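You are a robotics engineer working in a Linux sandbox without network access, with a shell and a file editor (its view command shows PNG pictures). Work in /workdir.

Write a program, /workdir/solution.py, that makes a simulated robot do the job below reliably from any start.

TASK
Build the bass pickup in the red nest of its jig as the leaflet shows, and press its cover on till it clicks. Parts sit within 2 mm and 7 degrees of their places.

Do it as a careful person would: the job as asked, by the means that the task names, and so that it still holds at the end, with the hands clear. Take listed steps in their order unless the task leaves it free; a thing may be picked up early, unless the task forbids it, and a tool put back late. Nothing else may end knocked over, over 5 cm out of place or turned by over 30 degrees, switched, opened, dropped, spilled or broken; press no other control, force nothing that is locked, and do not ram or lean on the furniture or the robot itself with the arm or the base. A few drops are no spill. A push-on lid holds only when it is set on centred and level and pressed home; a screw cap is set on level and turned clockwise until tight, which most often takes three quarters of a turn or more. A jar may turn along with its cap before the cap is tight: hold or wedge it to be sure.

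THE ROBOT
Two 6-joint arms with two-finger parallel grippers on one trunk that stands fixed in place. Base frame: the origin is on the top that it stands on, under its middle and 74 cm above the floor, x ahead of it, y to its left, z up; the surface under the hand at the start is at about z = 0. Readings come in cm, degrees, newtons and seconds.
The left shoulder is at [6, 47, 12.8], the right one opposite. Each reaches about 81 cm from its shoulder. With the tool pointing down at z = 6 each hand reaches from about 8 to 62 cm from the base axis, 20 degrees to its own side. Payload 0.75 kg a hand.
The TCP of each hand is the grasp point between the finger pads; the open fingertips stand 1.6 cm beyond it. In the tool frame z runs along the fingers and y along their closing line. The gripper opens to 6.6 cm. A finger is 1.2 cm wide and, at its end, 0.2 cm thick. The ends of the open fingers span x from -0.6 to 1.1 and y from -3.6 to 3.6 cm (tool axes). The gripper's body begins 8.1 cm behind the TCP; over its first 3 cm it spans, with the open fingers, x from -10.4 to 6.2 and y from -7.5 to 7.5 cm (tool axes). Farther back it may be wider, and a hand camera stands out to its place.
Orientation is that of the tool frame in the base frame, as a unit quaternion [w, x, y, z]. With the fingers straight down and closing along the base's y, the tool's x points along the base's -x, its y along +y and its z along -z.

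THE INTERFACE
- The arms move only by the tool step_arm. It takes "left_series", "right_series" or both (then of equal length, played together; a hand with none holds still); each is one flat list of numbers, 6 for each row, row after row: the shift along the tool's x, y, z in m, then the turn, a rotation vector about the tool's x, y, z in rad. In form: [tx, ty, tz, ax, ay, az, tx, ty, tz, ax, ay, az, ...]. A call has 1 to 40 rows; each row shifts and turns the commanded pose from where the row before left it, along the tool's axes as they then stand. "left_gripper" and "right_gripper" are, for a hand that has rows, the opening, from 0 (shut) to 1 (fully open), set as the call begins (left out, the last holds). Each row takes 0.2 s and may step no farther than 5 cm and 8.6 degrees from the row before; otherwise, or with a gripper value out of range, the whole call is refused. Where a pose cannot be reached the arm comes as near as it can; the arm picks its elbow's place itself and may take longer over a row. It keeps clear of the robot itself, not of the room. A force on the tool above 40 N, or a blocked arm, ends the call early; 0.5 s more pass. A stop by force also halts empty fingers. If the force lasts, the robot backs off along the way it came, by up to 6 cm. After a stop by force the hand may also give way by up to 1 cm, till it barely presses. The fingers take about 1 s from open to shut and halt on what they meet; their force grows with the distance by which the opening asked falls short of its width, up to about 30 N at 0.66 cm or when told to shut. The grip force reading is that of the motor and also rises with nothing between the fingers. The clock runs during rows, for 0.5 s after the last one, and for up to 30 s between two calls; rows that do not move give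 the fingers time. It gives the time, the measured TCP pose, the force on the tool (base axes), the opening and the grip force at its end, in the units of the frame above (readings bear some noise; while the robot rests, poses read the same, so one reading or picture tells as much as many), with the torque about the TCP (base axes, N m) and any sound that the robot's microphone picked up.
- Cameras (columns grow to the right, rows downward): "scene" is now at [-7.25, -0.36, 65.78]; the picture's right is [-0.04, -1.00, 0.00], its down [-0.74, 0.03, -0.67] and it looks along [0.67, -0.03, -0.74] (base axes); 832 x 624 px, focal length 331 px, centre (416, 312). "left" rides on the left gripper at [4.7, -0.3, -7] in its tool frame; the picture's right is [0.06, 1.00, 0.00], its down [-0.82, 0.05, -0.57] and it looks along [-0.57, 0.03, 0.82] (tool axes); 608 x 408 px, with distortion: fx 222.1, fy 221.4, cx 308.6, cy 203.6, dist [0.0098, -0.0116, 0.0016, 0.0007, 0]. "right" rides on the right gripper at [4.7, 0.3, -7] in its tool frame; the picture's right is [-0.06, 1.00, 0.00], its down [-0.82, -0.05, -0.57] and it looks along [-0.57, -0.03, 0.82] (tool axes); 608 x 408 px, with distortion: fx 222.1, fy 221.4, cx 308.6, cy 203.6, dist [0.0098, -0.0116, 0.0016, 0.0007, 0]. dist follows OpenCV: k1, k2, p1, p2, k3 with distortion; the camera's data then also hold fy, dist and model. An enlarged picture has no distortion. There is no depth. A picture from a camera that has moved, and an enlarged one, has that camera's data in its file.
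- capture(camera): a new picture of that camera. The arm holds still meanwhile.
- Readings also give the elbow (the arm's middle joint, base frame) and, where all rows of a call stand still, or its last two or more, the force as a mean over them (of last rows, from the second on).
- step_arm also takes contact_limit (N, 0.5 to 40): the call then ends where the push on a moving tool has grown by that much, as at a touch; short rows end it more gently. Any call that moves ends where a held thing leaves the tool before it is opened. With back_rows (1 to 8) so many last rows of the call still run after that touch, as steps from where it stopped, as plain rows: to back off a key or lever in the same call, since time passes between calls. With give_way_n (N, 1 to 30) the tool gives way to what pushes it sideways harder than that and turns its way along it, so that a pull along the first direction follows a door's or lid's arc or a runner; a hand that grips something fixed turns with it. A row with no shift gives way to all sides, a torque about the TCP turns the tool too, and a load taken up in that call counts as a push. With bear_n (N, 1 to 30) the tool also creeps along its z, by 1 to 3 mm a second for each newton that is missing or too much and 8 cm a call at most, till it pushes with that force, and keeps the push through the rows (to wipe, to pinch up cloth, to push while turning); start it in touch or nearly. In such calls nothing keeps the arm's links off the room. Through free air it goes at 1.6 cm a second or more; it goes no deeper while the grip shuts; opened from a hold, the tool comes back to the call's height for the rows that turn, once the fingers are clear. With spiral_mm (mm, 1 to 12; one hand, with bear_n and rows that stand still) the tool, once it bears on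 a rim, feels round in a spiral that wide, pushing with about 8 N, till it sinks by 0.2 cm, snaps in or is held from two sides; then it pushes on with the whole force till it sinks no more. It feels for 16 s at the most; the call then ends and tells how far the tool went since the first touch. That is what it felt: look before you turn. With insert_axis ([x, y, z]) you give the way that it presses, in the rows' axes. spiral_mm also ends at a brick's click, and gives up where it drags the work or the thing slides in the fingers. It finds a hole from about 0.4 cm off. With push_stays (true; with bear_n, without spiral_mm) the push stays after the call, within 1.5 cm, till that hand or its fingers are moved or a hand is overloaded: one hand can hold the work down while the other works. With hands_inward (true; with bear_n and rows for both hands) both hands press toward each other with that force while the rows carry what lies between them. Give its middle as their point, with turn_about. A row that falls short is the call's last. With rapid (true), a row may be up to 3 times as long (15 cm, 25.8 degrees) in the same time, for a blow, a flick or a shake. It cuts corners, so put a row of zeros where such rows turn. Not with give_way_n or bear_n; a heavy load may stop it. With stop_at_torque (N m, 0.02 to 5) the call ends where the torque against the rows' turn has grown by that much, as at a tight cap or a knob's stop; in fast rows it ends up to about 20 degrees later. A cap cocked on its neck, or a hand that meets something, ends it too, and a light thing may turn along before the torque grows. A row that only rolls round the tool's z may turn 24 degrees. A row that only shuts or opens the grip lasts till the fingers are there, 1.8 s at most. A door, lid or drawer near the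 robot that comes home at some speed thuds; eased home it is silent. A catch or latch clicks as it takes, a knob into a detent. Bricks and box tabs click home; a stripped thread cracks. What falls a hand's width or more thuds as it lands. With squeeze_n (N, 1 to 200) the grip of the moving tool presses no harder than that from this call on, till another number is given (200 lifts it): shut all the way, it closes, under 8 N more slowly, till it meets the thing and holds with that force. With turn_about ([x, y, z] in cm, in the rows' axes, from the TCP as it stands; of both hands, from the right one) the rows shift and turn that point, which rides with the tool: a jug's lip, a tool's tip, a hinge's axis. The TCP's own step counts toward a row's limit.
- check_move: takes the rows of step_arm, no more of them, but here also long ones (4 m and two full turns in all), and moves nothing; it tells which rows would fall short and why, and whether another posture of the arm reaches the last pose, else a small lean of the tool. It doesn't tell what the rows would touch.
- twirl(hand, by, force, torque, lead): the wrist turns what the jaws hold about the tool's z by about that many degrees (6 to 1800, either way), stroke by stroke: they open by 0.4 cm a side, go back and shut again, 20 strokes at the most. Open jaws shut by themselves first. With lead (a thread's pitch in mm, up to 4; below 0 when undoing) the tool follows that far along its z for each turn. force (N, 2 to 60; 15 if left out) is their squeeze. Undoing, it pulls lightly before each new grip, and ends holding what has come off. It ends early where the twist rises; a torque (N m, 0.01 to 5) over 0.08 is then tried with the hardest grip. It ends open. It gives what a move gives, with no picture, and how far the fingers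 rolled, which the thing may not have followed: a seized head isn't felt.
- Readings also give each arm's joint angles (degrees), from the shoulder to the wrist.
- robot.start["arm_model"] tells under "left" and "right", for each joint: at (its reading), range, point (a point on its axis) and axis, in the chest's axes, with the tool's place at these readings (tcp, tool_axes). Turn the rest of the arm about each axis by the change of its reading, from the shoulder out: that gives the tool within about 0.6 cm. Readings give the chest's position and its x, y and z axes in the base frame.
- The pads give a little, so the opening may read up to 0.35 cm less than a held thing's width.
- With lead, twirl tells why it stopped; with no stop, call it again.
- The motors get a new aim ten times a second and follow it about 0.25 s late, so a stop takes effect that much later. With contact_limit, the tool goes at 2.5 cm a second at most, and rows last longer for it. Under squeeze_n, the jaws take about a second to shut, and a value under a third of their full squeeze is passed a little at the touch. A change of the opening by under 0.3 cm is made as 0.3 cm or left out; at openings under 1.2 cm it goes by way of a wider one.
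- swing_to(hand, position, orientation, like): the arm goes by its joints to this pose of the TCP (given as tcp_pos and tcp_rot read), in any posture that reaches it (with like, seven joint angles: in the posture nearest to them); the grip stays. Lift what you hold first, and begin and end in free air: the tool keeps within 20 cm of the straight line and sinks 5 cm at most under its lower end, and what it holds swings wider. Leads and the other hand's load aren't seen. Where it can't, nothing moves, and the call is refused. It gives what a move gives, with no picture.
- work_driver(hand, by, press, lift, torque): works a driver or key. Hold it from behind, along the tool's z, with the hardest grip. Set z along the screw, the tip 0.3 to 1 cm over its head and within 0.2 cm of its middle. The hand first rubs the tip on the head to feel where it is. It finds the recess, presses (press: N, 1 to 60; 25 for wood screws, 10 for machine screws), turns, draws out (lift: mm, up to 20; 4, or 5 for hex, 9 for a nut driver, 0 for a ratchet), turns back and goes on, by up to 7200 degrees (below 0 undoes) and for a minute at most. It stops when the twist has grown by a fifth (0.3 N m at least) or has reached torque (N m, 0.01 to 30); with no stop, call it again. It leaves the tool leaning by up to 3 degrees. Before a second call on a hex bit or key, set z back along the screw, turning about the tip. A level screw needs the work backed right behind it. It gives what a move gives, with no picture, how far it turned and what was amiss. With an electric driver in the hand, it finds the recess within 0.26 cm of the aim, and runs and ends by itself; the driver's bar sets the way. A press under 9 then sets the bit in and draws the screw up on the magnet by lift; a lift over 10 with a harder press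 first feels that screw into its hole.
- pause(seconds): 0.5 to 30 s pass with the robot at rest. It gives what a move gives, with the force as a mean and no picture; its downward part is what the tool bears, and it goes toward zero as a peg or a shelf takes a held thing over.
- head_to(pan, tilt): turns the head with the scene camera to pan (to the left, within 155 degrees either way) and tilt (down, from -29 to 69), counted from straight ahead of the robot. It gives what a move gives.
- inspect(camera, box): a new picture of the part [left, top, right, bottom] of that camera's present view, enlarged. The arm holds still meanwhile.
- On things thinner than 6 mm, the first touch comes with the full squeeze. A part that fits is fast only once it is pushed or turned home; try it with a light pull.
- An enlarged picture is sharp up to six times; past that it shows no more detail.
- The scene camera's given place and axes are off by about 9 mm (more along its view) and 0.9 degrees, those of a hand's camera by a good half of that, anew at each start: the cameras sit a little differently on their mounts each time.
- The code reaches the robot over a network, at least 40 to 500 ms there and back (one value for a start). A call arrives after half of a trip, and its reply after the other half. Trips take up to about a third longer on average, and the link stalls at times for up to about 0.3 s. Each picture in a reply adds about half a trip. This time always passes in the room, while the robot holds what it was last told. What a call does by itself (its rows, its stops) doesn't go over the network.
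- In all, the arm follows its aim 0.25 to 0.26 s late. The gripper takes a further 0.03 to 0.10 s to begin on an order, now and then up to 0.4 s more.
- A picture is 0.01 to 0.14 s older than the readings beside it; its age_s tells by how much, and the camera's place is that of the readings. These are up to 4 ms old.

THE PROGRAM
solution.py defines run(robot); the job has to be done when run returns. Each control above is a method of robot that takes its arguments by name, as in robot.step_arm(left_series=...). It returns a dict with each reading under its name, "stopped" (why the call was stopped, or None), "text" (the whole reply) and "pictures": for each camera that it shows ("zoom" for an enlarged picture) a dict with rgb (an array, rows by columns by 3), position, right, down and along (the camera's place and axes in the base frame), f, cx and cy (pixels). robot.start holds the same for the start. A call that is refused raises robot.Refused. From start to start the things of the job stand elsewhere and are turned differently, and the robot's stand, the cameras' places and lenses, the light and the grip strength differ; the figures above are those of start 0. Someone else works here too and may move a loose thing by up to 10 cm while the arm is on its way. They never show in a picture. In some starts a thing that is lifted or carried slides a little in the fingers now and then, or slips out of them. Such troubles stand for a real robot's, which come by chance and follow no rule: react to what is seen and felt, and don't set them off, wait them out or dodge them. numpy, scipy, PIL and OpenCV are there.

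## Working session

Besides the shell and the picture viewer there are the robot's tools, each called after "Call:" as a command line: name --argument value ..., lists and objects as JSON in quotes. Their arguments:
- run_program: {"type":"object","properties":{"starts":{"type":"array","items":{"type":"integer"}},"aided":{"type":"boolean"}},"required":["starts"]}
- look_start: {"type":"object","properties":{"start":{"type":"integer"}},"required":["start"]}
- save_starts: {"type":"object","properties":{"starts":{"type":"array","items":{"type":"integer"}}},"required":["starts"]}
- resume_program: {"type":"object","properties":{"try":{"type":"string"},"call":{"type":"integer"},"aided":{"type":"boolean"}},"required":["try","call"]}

Start 0 reads:
time: 0.0
left_tcp_pos: [34.15, 24.26, 25.89]
left_tcp_rot: [-0.004, 0.001, 1.0, 0.003]
left_ft_force: [0.0, 0.3, -0.3]
left_ft_torque: [0.03, 0.05, -0.02]
left_width: 6.6
left_grasp_force: 0.1
left_joint angles: [38.9, 1.1, 0.0, 82.8, 0.1, 96.6, 38.8]
left_elbow: [11.09, 42.9, 42.7]
right_tcp_pos: [28.39, -5.75, 26.99]
right_tcp_rot: [-0.003, -0.001, 1.0, -0.005]
right_ft_force: [0.1, 0.4, 0.3]
right_ft_torque: [-0.04, -0.01, -0.01]
right_width: 6.6
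right_grasp_force: 0.1
right_joint angles: [61.5, 27.2, 0.0, 43.0, 0.2, 110.6, 61.4]
right_elbow: [15.09, -30.29, 36.8]
chest position: [-0.0, 0.0, 12.8]
chest axes: [[1.0, 0.0, 0.0], [0.0, 1.0, 0.0], [0.0, 0.0, 1.0]]
head pan, tilt: [-2.4, 47.7]
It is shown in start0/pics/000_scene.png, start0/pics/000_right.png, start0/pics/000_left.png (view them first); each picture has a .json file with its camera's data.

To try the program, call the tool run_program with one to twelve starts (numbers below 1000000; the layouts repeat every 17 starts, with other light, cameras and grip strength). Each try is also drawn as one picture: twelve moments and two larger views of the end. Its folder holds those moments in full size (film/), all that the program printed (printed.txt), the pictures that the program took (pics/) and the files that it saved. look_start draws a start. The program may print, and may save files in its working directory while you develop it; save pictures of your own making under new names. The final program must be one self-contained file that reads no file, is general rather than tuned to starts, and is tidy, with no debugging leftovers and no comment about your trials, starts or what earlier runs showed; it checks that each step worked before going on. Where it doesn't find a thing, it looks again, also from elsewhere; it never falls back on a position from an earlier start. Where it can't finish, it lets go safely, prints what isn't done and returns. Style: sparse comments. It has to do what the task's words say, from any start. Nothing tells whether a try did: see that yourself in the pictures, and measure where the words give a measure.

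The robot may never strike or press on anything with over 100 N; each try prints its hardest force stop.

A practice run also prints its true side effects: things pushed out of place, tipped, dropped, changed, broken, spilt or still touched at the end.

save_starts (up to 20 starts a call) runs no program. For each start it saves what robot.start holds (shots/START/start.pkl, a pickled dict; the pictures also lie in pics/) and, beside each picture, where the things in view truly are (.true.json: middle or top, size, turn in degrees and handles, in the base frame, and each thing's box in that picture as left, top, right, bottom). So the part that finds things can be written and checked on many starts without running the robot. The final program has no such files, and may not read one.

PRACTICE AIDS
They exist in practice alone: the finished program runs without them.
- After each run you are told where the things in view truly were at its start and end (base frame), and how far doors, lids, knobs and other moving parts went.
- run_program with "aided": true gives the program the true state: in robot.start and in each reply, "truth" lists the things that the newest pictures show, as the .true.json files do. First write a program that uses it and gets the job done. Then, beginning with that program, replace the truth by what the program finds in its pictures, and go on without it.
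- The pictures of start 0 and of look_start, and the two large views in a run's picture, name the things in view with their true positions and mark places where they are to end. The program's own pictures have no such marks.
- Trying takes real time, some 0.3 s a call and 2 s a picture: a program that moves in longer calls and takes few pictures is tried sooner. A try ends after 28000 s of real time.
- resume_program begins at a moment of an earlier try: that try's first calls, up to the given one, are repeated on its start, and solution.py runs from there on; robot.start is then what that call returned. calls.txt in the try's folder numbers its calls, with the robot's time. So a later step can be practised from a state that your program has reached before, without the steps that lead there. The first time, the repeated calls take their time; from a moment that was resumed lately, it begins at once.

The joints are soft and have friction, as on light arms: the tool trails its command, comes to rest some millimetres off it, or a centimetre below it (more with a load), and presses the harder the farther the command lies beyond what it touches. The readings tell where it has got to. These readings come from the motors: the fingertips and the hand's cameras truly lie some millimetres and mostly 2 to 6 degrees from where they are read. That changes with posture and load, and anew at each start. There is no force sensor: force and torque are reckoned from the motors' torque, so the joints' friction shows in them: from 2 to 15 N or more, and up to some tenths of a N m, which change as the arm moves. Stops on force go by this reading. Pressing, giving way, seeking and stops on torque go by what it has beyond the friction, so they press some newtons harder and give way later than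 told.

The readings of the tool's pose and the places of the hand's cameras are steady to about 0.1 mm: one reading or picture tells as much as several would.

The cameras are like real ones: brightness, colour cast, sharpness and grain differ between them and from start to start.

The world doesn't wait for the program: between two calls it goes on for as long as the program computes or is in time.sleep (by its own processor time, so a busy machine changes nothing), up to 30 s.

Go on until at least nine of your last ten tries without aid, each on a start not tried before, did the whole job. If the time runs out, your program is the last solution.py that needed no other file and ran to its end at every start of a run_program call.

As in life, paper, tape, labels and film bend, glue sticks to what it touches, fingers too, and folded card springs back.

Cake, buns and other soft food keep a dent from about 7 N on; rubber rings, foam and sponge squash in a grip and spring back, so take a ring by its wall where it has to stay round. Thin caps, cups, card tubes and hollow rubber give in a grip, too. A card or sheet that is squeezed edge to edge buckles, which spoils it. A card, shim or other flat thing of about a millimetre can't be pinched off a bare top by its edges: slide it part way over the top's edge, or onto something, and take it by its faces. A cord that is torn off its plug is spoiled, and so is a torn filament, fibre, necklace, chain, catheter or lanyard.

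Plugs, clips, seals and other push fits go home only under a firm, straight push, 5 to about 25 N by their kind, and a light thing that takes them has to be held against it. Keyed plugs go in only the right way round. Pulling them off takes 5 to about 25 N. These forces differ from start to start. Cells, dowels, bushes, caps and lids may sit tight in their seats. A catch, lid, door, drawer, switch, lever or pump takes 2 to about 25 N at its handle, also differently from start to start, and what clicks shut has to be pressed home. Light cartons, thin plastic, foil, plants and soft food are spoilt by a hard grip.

```bash
cd /workdir; ls -laR . | head -50; cat start0/pics/*.json; nproc; free -g; python3 --version
```

```text
.:
total 16
drwxr-xr-x  4 agent agent 4096 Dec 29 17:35 .
drwxr-xr-x 22 root  root  4096 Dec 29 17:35 ..
drwxr-xr-x  2 agent agent 4096 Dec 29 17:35 pics
drwxr-xr-x  3 agent agent 4096 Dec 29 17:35 start0

./pics:
total 8
drwxr-xr-x 2 agent agent 4096 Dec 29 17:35 .
drwxr-xr-x 4 agent agent 4096 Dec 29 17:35 ..

./start0:
total 12
drwxr-xr-x 3 agent agent 4096 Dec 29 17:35 .
drwxr-xr-x 4 agent agent 4096 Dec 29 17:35 ..
drwxr-xr-x 2 agent agent 4096 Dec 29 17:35 pics

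./start0/pics:
total 1396
drwxr-xr-x 2 agent agent   4096 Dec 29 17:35 .
drwxr-xr-x 3 agent agent   4096 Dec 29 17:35 ..
-rw-r--r-- 1 agent agent    270 Jan  1  1970 000_left.json
-rw-r--r-- 1 agent agent 367431 Jan  1  1970 000_left.png
-rw-r--r-- 1 agent agent    274 Jan  1  1970 000_right.json
-rw-r--r-- 1 agent agent 301545 Jan  1  1970 000_right.png
-rw-r--r-- 1 agent agent    196 Jan  1  1970 000_scene.json
-rw-r--r-- 1 agent agent 736101 Jan  1  1970 000_scene.png
{"position": [29.43, 23.92, 32.9], "right": [-0.0587, 0.9983, 0.0058], "down": [0.8211, 0.0451, 0.569], "along": [0.5678, 0.0382, -0.8223], "f": 222.1, "cx": 308.6, "cy": 203.6, "fy": 221.4, "dist": [0.0098, -0.0116, 0.0016, 0.0007, 0], "model": "radial", "age_s": 0.03}{"position": [23.66, -5.37, 33.97], "right": [0.0577, 0.9983, -0.0107], "down": [0.8213, -0.0414, 0.569], "along": [0.5675, -0.0415, -0.8223], "f": 222.1, "cx": 308.6, "cy": 203.6, "fy": 221.4, "dist": [0.0098, -0.0116, 0.0016, 0.0007, 0], "model": "radial", "age_s": 0.045}{"position": [-7.25, -0.36, 65.78], "right": [-0.0417, -0.9991, 0.0], "down": [-0.7391, 0.0309, -0.6729], "along": [0.6723, -0.0281, -0.7397], "f": 330.8, "cx": 416.0, "cy": 312.0, "age_s": 0.026}2
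               total        used        free      shared  buff/cache   available
Mem:               3           0           3           0           0           3
Swap:              0           0           0
Python 3.13.15
```

View /workdir/start0/pics/000_scene.png

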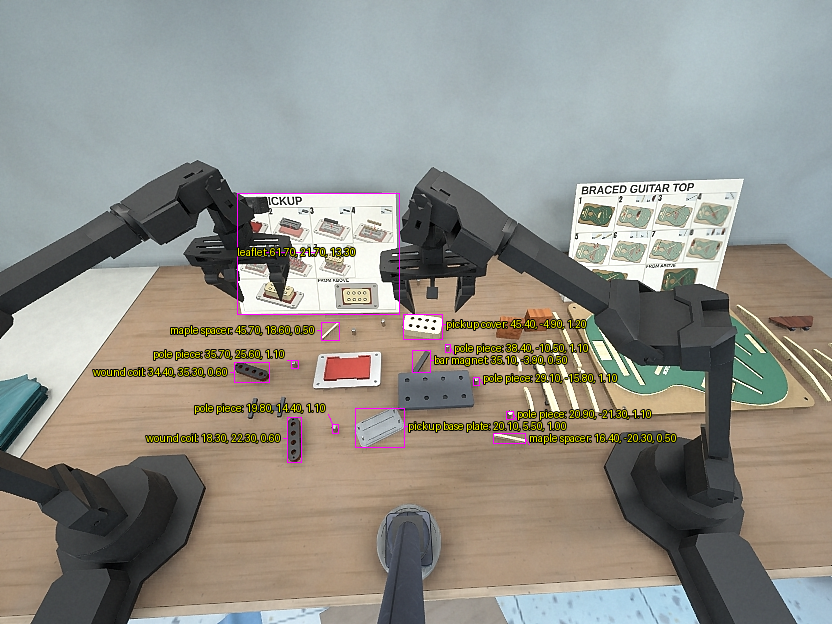

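View /workdir/start0/pics/000_right.png

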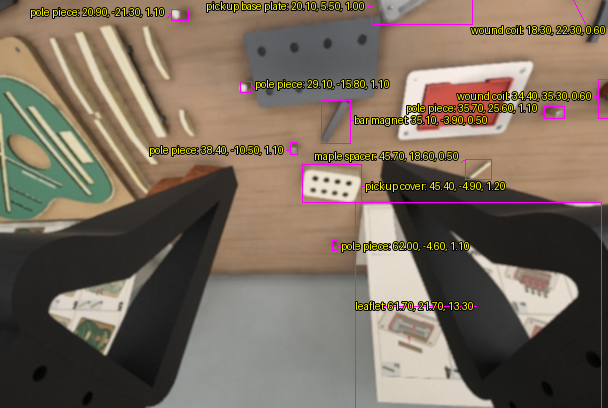

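View /workdir/start0/pics/000_left.png

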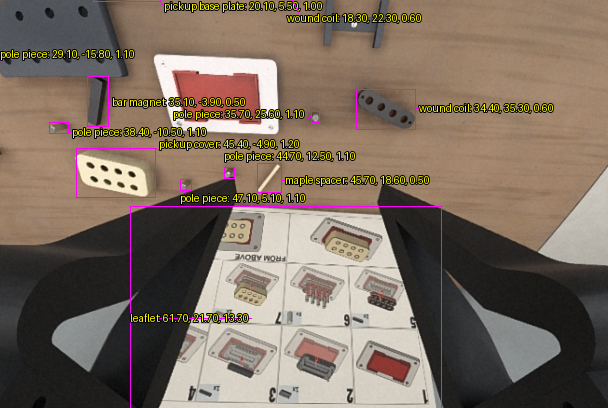

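Call:
save_starts --starts '[0,1,2,3,4,5,6,7,8,9,10,11,12,13,14,15,16]'

```text
shots/0: start.pkl, pics/000_scene.true.json, pics/000_right.true.json, pics/000_left.true.json
shots/1: start.pkl, pics/000_scene.true.json, pics/000_right.true.json, pics/000_left.true.json
shots/2: start.pkl, pics/000_scene.true.json, pics/000_right.true.json, pics/000_left.true.json
shots/3: start.pkl, pics/000_scene.true.json, pics/000_right.true.json, pics/000_left.true.json
shots/4: start.pkl, pics/000_scene.true.json, pics/000_right.true.json, pics/000_left.true.json
shots/5: start.pkl, pics/000_scene.true.json, pics/000_right.true.json, pics/000_left.true.json
shots/6: start.pkl, pics/000_scene.true.json, pics/000_right.true.json, pics/000_left.true.json
shots/7: start.pkl, pics/000_scene.true.json, pics/000_right.true.json, pics/000_left.true.json
shots/8: start.pkl, pics/000_scene.true.json, pics/000_right.true.json, pics/000_left.true.json
shots/9: start.pkl, pics/000_scene.true.json, pics/000_right.true.json, pics/000_left.true.json
shots/10: start.pkl, pics/000_scene.true.json, pics/000_right.true.json, pics/000_left.true.json
shots/11: start.pkl, pics/000_scene.true.json, pics/000_right.true.json, pics/000_left.true.json
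shots/12: start.pkl, pics/000_scene.true.json, pics/000_right.true.json, pics/000_left.true.json
shots/13: start.pkl, pics/000_scene.true.json, pics/000_right.true.json, pics/000_left.true.json
shots/14: start.pkl, pics/000_scene.true.json, pics/000_right.true.json, pics/000_left.true.json
shots/15: start.pkl, pics/000_scene.true.json, pics/000_right.true.json, pics/000_left.true.json
shots/16: start.pkl, pics/000_scene.true.json, pics/000_right.true.json, pics/000_left.true.json
```

```bash
cd /workdir; ls -R shots/0; cat shots/0/pics/000_scene.true.json; echo; python3 -c "
import pickle
d=pickle.load(open('shots/0/start.pkl','rb'))
for k,v in d.items():
    if k=='pictures':
        for c,p in v.items(): print(c,{a:(b if a!='rgb' else b.shape) for a,b in p.items()})
    else: print(k,':',v)
"; pip list 2>/dev/null
```

```text
shots/0:
pics
start.pkl

shots/0/pics:
000_left.json
000_left.png
000_left.true.json
000_right.json
000_right.png
000_right.true.json
000_scene.json
000_scene.png
000_scene.true.json
{"time_s": 0.0, "things": [{"name": "pickup base plate", "centre": [20.1, 5.5, 1.0], "size": [9.5, 5.3, 1.9], "yaw": -66.0, "tilt": 0, "foot_top_z": [0.0, 1.9], "box": [355, 408, 404, 447]}, {"name": "bar magnet", "centre": [35.1, -3.9, 0.5], "size": [6.6, 1.2, 0.9], "yaw": -31.0, "tilt": 0, "foot_top_z": [0.0, 0.9], "box": [412, 350, 430, 372]}, {"name": "maple spacer", "centre": [45.7, 18.6, 0.5], "size": [6.0, 0.5, 0.9], "yaw": 144.0, "tilt": 0, "foot_top_z": [0.0, 0.9], "box": [321, 322, 339, 340]}, {"name": "wound coil", "centre": [18.3, 22.3, 0.6], "size": [8.8, 2.3, 1.2], "yaw": -168.0, "tilt": 0, "foot_top_z": [0.0, 1.2], "box": [287, 417, 301, 462]}, {"name": "maple spacer", "centre": [16.4, -20.3, 0.5], "size": [6.0, 0.5, 0.9], "yaw": 75.0, "tilt": 0, "foot_top_z":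 [0.0, 0.9], "box": [493, 433, 525, 443]}, {"name": "wound coil", "centre": [34.4, 35.3, 0.6], "size": [8.8, 2.3, 1.2], "yaw": -112.0, "tilt": 0, "foot_top_z": [0.0, 1.2], "box": [234, 362, 269, 382]}, {"name": "pole piece", "centre": [47.1, 5.1, 1.1], "size": [1.0, 0.9, 2.1], "yaw": -54.0, "tilt": 0, "foot_top_z": [0.0, 2.1]}, {"name": "pole piece", "centre": [20.9, -21.3, 1.1], "size": [1.0, 0.9, 2.1], "yaw": 67.0, "tilt": 0, "foot_top_z": [0.0, 2.1], "box": [506, 411, 513, 419]}, {"name": "pole piece", "centre": [38.4, -10.5, 1.1], "size": [1.0, 0.9, 2.1], "yaw": -39.0, "tilt": 0, "foot_top_z": [0.0, 2.1], "box": [445, 344, 450, 352]}, {"name": "pole piece", "centre": [29.1, -15.8, 1.1], "size": [1.0, 0.9, 2.1], "yaw": -160.0, "tilt": 0, "foot_top_z": [0.0, 2.1], "box": [473, 377, 479, 385]}, {"name": "pole piece", "centre": [35.7, 25.6, 1.1], "size": [1.0, 0.9, 2.1], "yaw": -94.0, "tilt": 0, "foot_top_z": [0.0, 2.1], "box": [291, 360, 298, 368]}, {"name": "pole piece", "centre": [62.0, -4.6, 1.1], "size": [1.0, 0.9, 2.1], "yaw": 9.0, "tilt": 0, "foot_top_z": [0.0, 2.1]}, {"name": "pole piece", "centre": [44.7, 12.5, 1.1], "size": [1.0, 0.9, 2.1], "yaw": -43.0, "tilt": 0, "foot_top_z": [0.0, 2.1]}, {"name": "pole piece", "centre": [19.8, 14.4, 1.1], "size": [1.0, 0.9, 2.1], "yaw": 159.0, "tilt": 0, "foot_top_z": [0.0, 2.1], "box": [332, 424, 338, 433]}, {"name": "pickup cover", "centre": [45.4, -4.9, 1.2], "size": [9.5, 5.3, 2.3], "yaw": -103.0, "tilt": 0, "foot_top_z": [0.0, 2.3], "box": [403, 314, 442, 339]}, {"name": "leaflet", "centre": [61.7, 21.7, 13.3], "size": [42.0, 19.3, 26.5], "yaw": -92.0, "tilt": 0, "foot_top_z": [0.0, 26.5], "box": [237, 193, 399, 314]}]}
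stopped : None
text : time: 0.0
left_tcp_pos: [34.15, 24.26, 25.89]
left_tcp_rot: [-0.004, 0.001, 1.0, 0.003]
left_ft_force: [0.0, 0.3, -0.3]
left_ft_torque: [0.03, 0.05, -0.02]
left_width: 6.6
left_grasp_force: 0.1
left_joint angles: [38.9, 1.1, 0.0, 82.8, 0.1, 96.6, 38.8]
left_elbow: [11.09, 42.9, 42.7]
right_tcp_pos: [28.39, -5.75, 26.99]
right_tcp_rot: [-0.003, -0.001, 1.0, -0.005]
right_ft_force: [0.1, 0.4, 0.3]
right_ft_torque: [-0.04, -0.01, -0.01]
right_width: 6.6
right_grasp_force: 0.1
right_joint angles: [61.5, 27.2, 0.0, 43.0, 0.2, 110.6, 61.4]
right_elbow: [15.09, -30.29, 36.8]
chest position: [-0.0, 0.0, 12.8]
chest axes: [[1.0, 0.0, 0.0], [0.0, 1.0, 0.0], [0.0, 0.0, 1.0]]
head pan, tilt: [-2.4, 47.7]
time : 0.0
left_tcp_pos : [34.15, 24.26, 25.89]
left_tcp_rot : [-0.004, 0.001, 1.0, 0.003]
left_ft_force : [0.0, 0.3, -0.3]
left_ft_torque : [0.03, 0.05, -0.02]
left_width : 6.6
left_grasp_force : 0.1
left_joint angles : [38.9, 1.1, 0.0, 82.8, 0.1, 96.6, 38.8]
left_elbow : [11.09, 42.9, 42.7]
right_tcp_pos : [28.39, -5.75, 26.99]
right_tcp_rot : [-0.003, -0.001, 1.0, -0.005]
right_ft_force : [0.1, 0.4, 0.3]
right_ft_torque : [-0.04, -0.01, -0.01]
right_width : 6.6
right_grasp_force : 0.1
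right_joint angles : [61.5, 27.2, 0.0, 43.0, 0.2, 110.6, 61.4]
right_elbow : [15.09, -30.29, 36.8]
chest position : [-0.0, 0.0, 12.8]
chest axes : [[1.0, 0.0, 0.0], [0.0, 1.0, 0.0], [0.0, 0.0, 1.0]]
head pan, tilt : [-2.4, 47.7]
scene {'position': array([-7.25, -0.36, 65.78]), 'right': array([-0.0417, -0.9991,  0.    ]), 'down': array([-0.7391,  0.0309, -0.6729]), 'along': array([ 0.6723, -0.0281, -0.7397]), 'f': 330.8, 'cx': 416.0, 'cy': 312.0, 'age_s': 0.026, 'rgb': (624, 832, 3)}
right {'position': array([23.66, -5.37, 33.97]), 'right': array([ 0.0577,  0.9983, -0.0107]), 'down': array([ 0.8213, -0.0414,  0.569 ]), 'along': array([ 0.5675, -0.0415, -0.8223]), 'f': 222.1, 'cx': 308.6, 'cy': 203.6, 'fy': 221.4, 'dist': array([ 0.0098, -0.0116,  0.0016,  0.0007,  0.    ]), 'model': 'radial', 'age_s': 0.045, 'rgb': (408, 608, 3)}
left {'position': array([29.43, 23.92, 32.9 ]), 'right': array([-0.0587,  0.9983,  0.0058]), 'down': array([0.8211, 0.0451, 0.569 ]), 'along': array([ 0.5678,  0.0382, -0.8223]), 'f': 222.1, 'cx': 308.6, 'cy': 203.6, 'fy': 221.4, 'dist': array([ 0.0098, -0.0116,  0.0016,  0.0007,  0.    ]), 'model': 'radial', 'age_s': 0.03, 'rgb': (408, 608, 3)}
arm_model : {'left': {'at': [38.91, 1.14, 0.0, 82.76, 0.06, 96.64, 38.81], 'range': [[-175.0, 175.0], [-104.0, 70.0], [0.0, 0.0], [2.0, 178.0], [-175.0, 175.0], [-105.0, 126.0], [-175.0, 175.0]], 'point': [[6.0, 47.0, -4.8], [6.0, 47.0, 0.0], [6.0, 47.0, 0.0], [11.1, 42.89, 29.88], [26.57, 30.4, 32.0], [34.31, 24.15, 33.07], [34.23, 24.21, 22.59]], 'axis': [[0.0, 0.0, -1.0], [0.6281, 0.7782, 0.0], [0.0, 0.0, 0.0], [0.6281, 0.7782, 0.0], [-0.7738, 0.6245, -0.1062], [0.6281, 0.7781, -0.001], [0.008, -0.0052, 1.0]], 'slides': [False, False, False, False, False, False, False], 'tcp': [34.16, 24.26, 13.09], 'tool_axes':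 [[-1.0, 0.001, 0.0072], [0.0011, 1.0, 0.0052], [-0.0072, 0.0052, -1.0]]}, 'right': {'at': [61.45, 27.17, 0.0, 42.98, 0.17, 110.59, 61.36], 'range': [[-175.0, 175.0], [-104.0, 70.0], [0.0, 0.0], [2.0, 178.0], [-175.0, 175.0], [-105.0, 126.0], [-175.0, 175.0]], 'point': [[6.0, -47.0, -4.8], [6.0, -47.0, 0.0], [6.0, -47.0, 0.0], [15.08, -30.31, 23.98], [24.07, -13.79, 30.77], [28.56, -5.53, 34.16], [28.47, -5.63, 23.69]], 'axis': [[0.0, 0.0, 1.0], [-0.8784, 0.4779, 0.0], [0.0, 0.0, 0.0], [-0.8784, 0.4779, 0.0], [0.4495, 0.8262, 0.3396], [-0.8789, 0.4771, 0.0027], [-0.0086, -0.0101, -0.9999]], 'slides': [False, False, False, False, False, False, False], 'tcp': [28.4, -5.73, 14.19], 'tool_axes': [[-1.0, -0.0018, 0.0078], [-0.0018, 0.9999, -0.0101], [-0.0078, -0.0101, -0.9999]]}}
```

```bash
cd /workdir; cat > solution.py <<'EOF'
import numpy as np, pickle
from PIL import Image
def run(robot):
    s = robot.start
    n=[0]
    def save(r,name):
        for c,p in r['pictures'].items():
            Image.fromarray(p['rgb']).save(f'my_{name}_{c}.png')
            print(name,c,{a:(b if a!='rgb' else b.shape) for a,b in p.items()})
    r=robot.step_arm(left_series=[0,0.04,-0.01,0,0,0]*6, right_series=[0,-0.04,-0.01,0,0,0]*6)
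    print(r['text']); print(r.keys()); save(r,'a')
    r=robot.inspect(camera='scene',box=[230,185,410,320]); save(r,'leaf'); print(r['text'])
    r=robot.inspect(camera='scene',box=[230,185,330,260]); save(r,'leaf1')
    r=robot.inspect(camera='scene',box=[310,185,410,260]); save(r,'leaf2')
    r=robot.inspect(camera='scene',box=[230,245,330,320]); save(r,'leaf3')
    r=robot.inspect(camera='scene',box=[310,245,410,320]); save(r,'leaf4')
    r=robot.inspect(camera='scene',box=[295,330,405,410]); save(r,'jig')
    r=robot.inspect(camera='scene',box=[325,390,425,465]); save(r,'base')
    r=robot.inspect(camera='scene',box=[385,300,485,375]); save(r,'cover')
    r=robot.inspect(camera='scene',box=[225,350,365,470]); save(r,'coil')
EOF
```

```text
(no output)
```

Call:
run_program --starts '[0]' --aided true

```text
start 0: the program ran to its end; ended at 9 s after 10 calls; force stops 0; side effects: none; picture: runs/002_start0/film.png
truly, at the start (base frame, cm): pickup base plate middle [20.1, 5.5, 1.0], turned -66.0 degrees; bar magnet middle [35.1, -3.9, 0.5], turned -31.0 degrees; maple spacer middle [45.7, 18.6, 0.5], turned 144.0 degrees; wound coil middle [18.3, 22.3, 0.6], turned -168.0 degrees; maple spacer middle [16.4, -20.3, 0.5], turned 75.0 degrees; wound coil middle [34.4, 35.3, 0.6], turned -112.0 degrees; pole piece middle [47.1, 5.1, 1.1], turned -54.0 degrees; pole piece middle [20.9, -21.3, 1.1], turned 67.0 degrees; pole piece middle [38.4, -10.5, 1.1], turned -39.0 degrees; pole piece middle [29.1, -15.8, 1.1], turned -160.0 degrees; pole piece middle [35.7, 25.6, 1.1], turned -94.0 degrees; pole piece middle [62.0, -4.6, 1.1], turned 9.0 degrees; pole piece middle [44.7, 12.5, 1.1], turned -43.0 degrees; pole piece middle [19.8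, 14.4, 1.1], turned 159.0 degrees; pickup cover middle [45.4, -4.9, 1.2], turned -103.0 degrees; leaflet middle [61.7, 21.7, 13.3], turned -92.0 degrees
truly, at the end (base frame, cm): pickup base plate middle [20.1, 5.5, 1.0], turned -66.0 degrees; bar magnet middle [35.1, -3.9, 0.5], turned -31.0 degrees; maple spacer middle [45.7, 18.6, 0.5], turned 144.0 degrees; wound coil middle [18.3, 22.3, 0.6], turned -168.0 degrees; maple spacer middle [16.4, -20.3, 0.5], turned 75.0 degrees; wound coil middle [34.4, 35.3, 0.6], turned -112.0 degrees; pole piece middle [47.1, 5.1, 1.1], turned -54.0 degrees; pole piece middle [20.9, -21.3, 1.1], turned 67.0 degrees; pole piece middle [38.4, -10.5, 1.1], turned -39.0 degrees; pole piece middle [29.1, -15.8, 1.1], turned -160.0 degrees; pole piece middle [35.7, 25.6, 1.1], turned -94.0 degrees; pole piece middle [44.7, 12.5, 1.1], turned -43.0 degrees; pole piece middle [19.8, 14.4, 1.1], turned 159.0 degrees; pickup cover middle [45.4, -4.9, 1.2], turned -103.0 degrees; flat brace middle [27.9, -31.0, 1.1], turned 0.0 degrees; end block middle [41.9, -26.0, 3.3], turned -10.0 degrees
st position', 'chest axes', 'head pan, tilt', 'truth', 'pictures'])
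leaf zoom {'position': array([-7.25, -0.36, 65.78]), 'right': array([-0.0417, -0.9991,  0.    ]), 'down': array([-0.7391,  0.0309, -0.6729]), 'along': array([ 0.6723, -0.0281, -0.7397]), 'f': 1529.1, 'cx': 859.7, 'cy': 587.0, 'age_s': 0.032, 'rgb': (624, 832, 3)}
4.62 times; it has an f, cx and cy of its own
leaf1 zoom {'position': array([-7.25, -0.36, 65.78]), 'right': array([-0.0417, -0.9991,  0.    ]), 'down': array([-0.7391,  0.0309, -0.6729]), 'along': array([ 0.6723, -0.0281, -0.7397]), 'f': 2752.3, 'cx': 1547.5, 'cy': 1056.6, 'age_s': 0.031, 'rgb': (624, 832, 3)}
leaf2 zoom {'position': array([-7.25, -0.36, 65.78]), 'right': array([-0.0417, -0.9991,  0.    ]), 'down': array([-0.7391,  0.0309, -0.6729]), 'along': array([ 0.6723, -0.0281, -0.7397]), 'f': 2752.3, 'cx': 881.9, 'cy': 1056.6, 'age_s': 0.041, 'rgb': (624, 832, 3)}
leaf3 zoom {'position': array([-7.25, -0.36, 65.78]), 'right': array([-0.0417, -0.9991,  0.    ]), 'down': array([-0.7391,  0.0309, -0.6729]), 'along': array([ 0.6723, -0.0281, -0.7397]), 'f': 2752.3, 'cx': 1547.5, 'cy': 557.4, 'age_s': 0.04, 'rgb': (624, 832, 3)}
leaf4 zoom {'position': array([-7.25, -0.36, 65.78]), 'right': array([-0.0417, -0.9991,  0.    ]), 'down': array([-0.7391,  0.0309, -0.6729]), 'along': array([ 0.6723, -0.0281, -0.7397]), 'f': 2752.3, 'cx': 881.9, 'cy': 557.4, 'age_s': 0.043, 'rgb': (624, 832, 3)}
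jig zoom {'position': array([-7.25, -0.36, 65.78]), 'right': array([-0.0417, -0.9991,  0.    ]), 'down': array([-0.7391,  0.0309, -0.6729]), 'along': array([ 0.6723, -0.0281, -0.7397]), 'f': 2502.1, 'cx': 915.2, 'cy': -126.7, 'age_s': 0.046, 'rgb': (624, 832, 3)}
base zoom {'position': array([-7.25, -0.36, 65.78]), 'right': array([-0.0417, -0.9991,  0.    ]), 'down': array([-0.7391,  0.0309, -0.6729]), 'along': array([ 0.6723, -0.0281, -0.7397]), 'f': 2752.3, 'cx': 757.1, 'cy': -649.0, 'age_s': 0.036, 'rgb': (624, 832, 3)}
cover zoom {'position': array([-7.25, -0.36, 65.78]), 'right': array([-0.0417, -0.9991,  0.    ]), 'down': array([-0.7391,  0.0309, -0.6729]), 'along': array([ 0.6723, -0.0281, -0.7397]), 'f': 2752.3, 'cx': 257.9, 'cy': 99.8, 'age_s': 0.036, 'rgb': (624, 832, 3)}
coil zoom {'position': array([-7.25, -0.36, 65.78]), 'right': array([-0.0417, -0.9991,  0.    ]), 'down': array([-0.7391,  0.0309, -0.6729]), 'along': array([ 0.6723, -0.0281, -0.7397]), 'f': 1720.2, 'cx': 1045.2, 'cy': -197.6, 'age_s': 0.048, 'rgb': (624, 832, 3)}
```

```bash
cd /workdir; ls -R runs/002_start0; cat runs/002_start0/calls.txt; cat runs/002_start0/printed.txt | head -40
```

```text
runs/002_start0:
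calls.txt
film
film.png
my_base_zoom.png
my_coil_zoom.png
my_cover_zoom.png
my_jig_zoom.png
my_leaf1_zoom.png
my_leaf2_zoom.png
my_leaf3_zoom.png
my_leaf4_zoom.png
my_leaf_zoom.png
pics
printed.txt
solution.py

runs/002_start0/film:
00_0s.png
01_0s.png
02_0s.png
03_5s.png
04_5s.png
05_5s.png
06_5s.png
07_5s.png
08_5s.png
09_9s.png
10_9s.png
11_9s.png

runs/002_start0/pics:
000_left.json
000_left.png
000_right.json
000_right.png
000_scene.json
000_scene.png
002_zoom.json
002_zoom.png
003_zoom.json
003_zoom.png
004_zoom.json
004_zoom.png
005_zoom.json
005_zoom.png
006_zoom.json
006_zoom.png
008_zoom.json
008_zoom.png
009_zoom.json
009_zoom.png
010_zoom.json
010_zoom.png
011_zoom.json
011_zoom.png
1 1.9 s step_arm
2 2.2 s inspect
3 3.0 s inspect
4 3.8 s inspect
5 4.6 s inspect
6 5.3 s inspect
7 6.0 s inspect
8 6.8 s inspect
9 7.6 s inspect
10 8.4 s inspect
time: 1.9
left_tcp_pos: [34.37, 48.21, 31.38]
left_tcp_rot: [-0.011, 0.001, 1.0, -0.001]
left_ft_force: [0.4, 0.5, -3.2]
left_ft_torque: [0.03, -0.21, 0.01]
left_width: 6.6
left_grasp_force: 0.1
left_joint angles: [-2.5, -11.4, 0.0, 86.1, 0.1, 106.6, -2.6]
left_elbow: [5.9, 47.0, 43.39]
right_tcp_pos: [28.79, -29.25, 32.95]
right_tcp_rot: [-0.007, -0.001, 1.0, -0.003]
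right_ft_force: [4.1, 4.6, 3.5]
right_ft_torque: [0.13, -0.18, -0.02]
right_width: 6.6
right_grasp_force: 0.1
right_joint angles: [37.7, -9.8, 0.0, 81.3, 0.3, 109.5, 37.6]
right_elbow: [6.62, -46.51, 43.41]
left joints allow a turn about the tool's z of: [170.0, -170.0]
right joints allow a turn about the tool's z of: [130.0, -210.0]
chest position: [-0.0, 0.0, 12.8]
chest axes: [[1.0, 0.0, 0.0], [0.0, 1.0, 0.0], [0.0, 0.0, 1.0]]
head pan, tilt: [-2.4, 47.7]
dict_keys(['stopped', 'text', 'time', 'left_tcp_pos', 'left_tcp_rot', 'left_ft_force', 'left_ft_torque', 'left_width', 'left_grasp_force', 'left_joint angles', 'left_elbow', 'right_tcp_pos', 'right_tcp_rot', 'right_ft_force', 'right_ft_torque', 'right_width', 'right_grasp_force', 'right_joint angles', 'right_elbow', "left joints allow a turn about the tool's z of", "right joints allow a turn about the tool's z of", 'chest position', 'chest axes', 'head pan, tilt', 'truth', 'pictures'])
leaf zoom {'position': array([-7.25, -0.36, 65.78]), 'right': array([-0.0417, -0.9991,  0.    ]), 'down': array([-0.7391,  0.0309, -0.6729]), 'along': array([ 0.6723, -0.0281, -0.7397]), 'f': 1529.1, 'cx': 859.7, 'cy': 587.0, 'age_s': 0.032, 'rgb': (624, 832, 3)}
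4.62 times; it has an f, cx and cy of its own
leaf1 zoom {'position': array([-7.25, -0.36, 65.78]), 'right': array([-0.0417, -0.9991,  0.    ]), 'down': array([-0.7391,  0.0309, -0.6729]), 'along': array([ 0.6723, -0.0281, -0.7397]), 'f': 2752.3, 'cx': 1547.5, 'cy': 1056.6, 'age_s': 0.031, 'rgb': (624, 832, 3)}
leaf2 zoom {'position': array([-7.25, -0.36, 65.78]), 'right': array([-0.0417, -0.9991,  0.    ]), 'down': array([-0.7391,  0.0309, -0.6729]), 'along': array([ 0.6723, -0.0281, -0.7397]), 'f': 2752.3, 'cx': 881.9, 'cy': 1056.6, 'age_s': 0.041, 'rgb': (624, 832, 3)}
leaf3 zoom {'position': array([-7.25, -0.36, 65.78]), 'right': array([-0.0417, -0.9991,  0.    ]), 'down': array([-0.7391,  0.0309, -0.6729]), 'along': array([ 0.6723, -0.0281, -0.7397]), 'f': 2752.3, 'cx': 1547.5, 'cy': 557.4, 'age_s': 0.04, 'rgb': (624, 832, 3)}
leaf4 zoom {'position': array([-7.25, -0.36, 65.78]), 'right': array([-0.0417, -0.9991,  0.    ]), 'down': array([-0.7391,  0.0309, -0.6729]), 'along': array([ 0.6723, -0.0281, -0.7397]), 'f': 2752.3, 'cx': 881.9, 'cy': 557.4, 'age_s': 0.043, 'rgb': (624, 832, 3)}
jig zoom {'position': array([-7.25, -0.36, 65.78]), 'right': array([-0.0417, -0.9991,  0.    ]), 'down': array([-0.7391,  0.0309, -0.6729]), 'along': array([ 0.6723, -0.0281, -0.7397]), 'f': 2502.1, 'cx': 915.2, 'cy': -126.7, 'age_s': 0.046, 'rgb': (624, 832, 3)}
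base zoom {'position': array([-7.25, -0.36, 65.78]), 'right': array([-0.0417, -0.9991,  0.    ]), 'down': array([-0.7391,  0.0309, -0.6729]), 'along': array([ 0.6723, -0.0281, -0.7397]), 'f': 2752.3, 'cx': 757.1, 'cy': -649.0, 'age_s': 0.036, 'rgb': (624, 832, 3)}
cover zoom {'position': array([-7.25, -0.36, 65.78]), 'right': array([-0.0417, -0.9991,  0.    ]), 'down': array([-0.7391,  0.0309, -0.6729]), 'along': array([ 0.6723, -0.0281, -0.7397]), 'f': 2752.3, 'cx': 257.9, 'cy': 99.8, 'age_s': 0.036, 'rgb': (624, 832, 3)}
coil zoom {'position': array([-7.25, -0.36, 65.78]), 'right': array([-0.0417, -0.9991,  0.    ]), 'down': array([-0.7391,  0.0309, -0.6729]), 'along': array([ 0.6723, -0.0281, -0.7397]), 'f': 1720.2, 'cx': 1045.2, 'cy': -197.6, 'age_s': 0.048, 'rgb': (624, 832, 3)}
```

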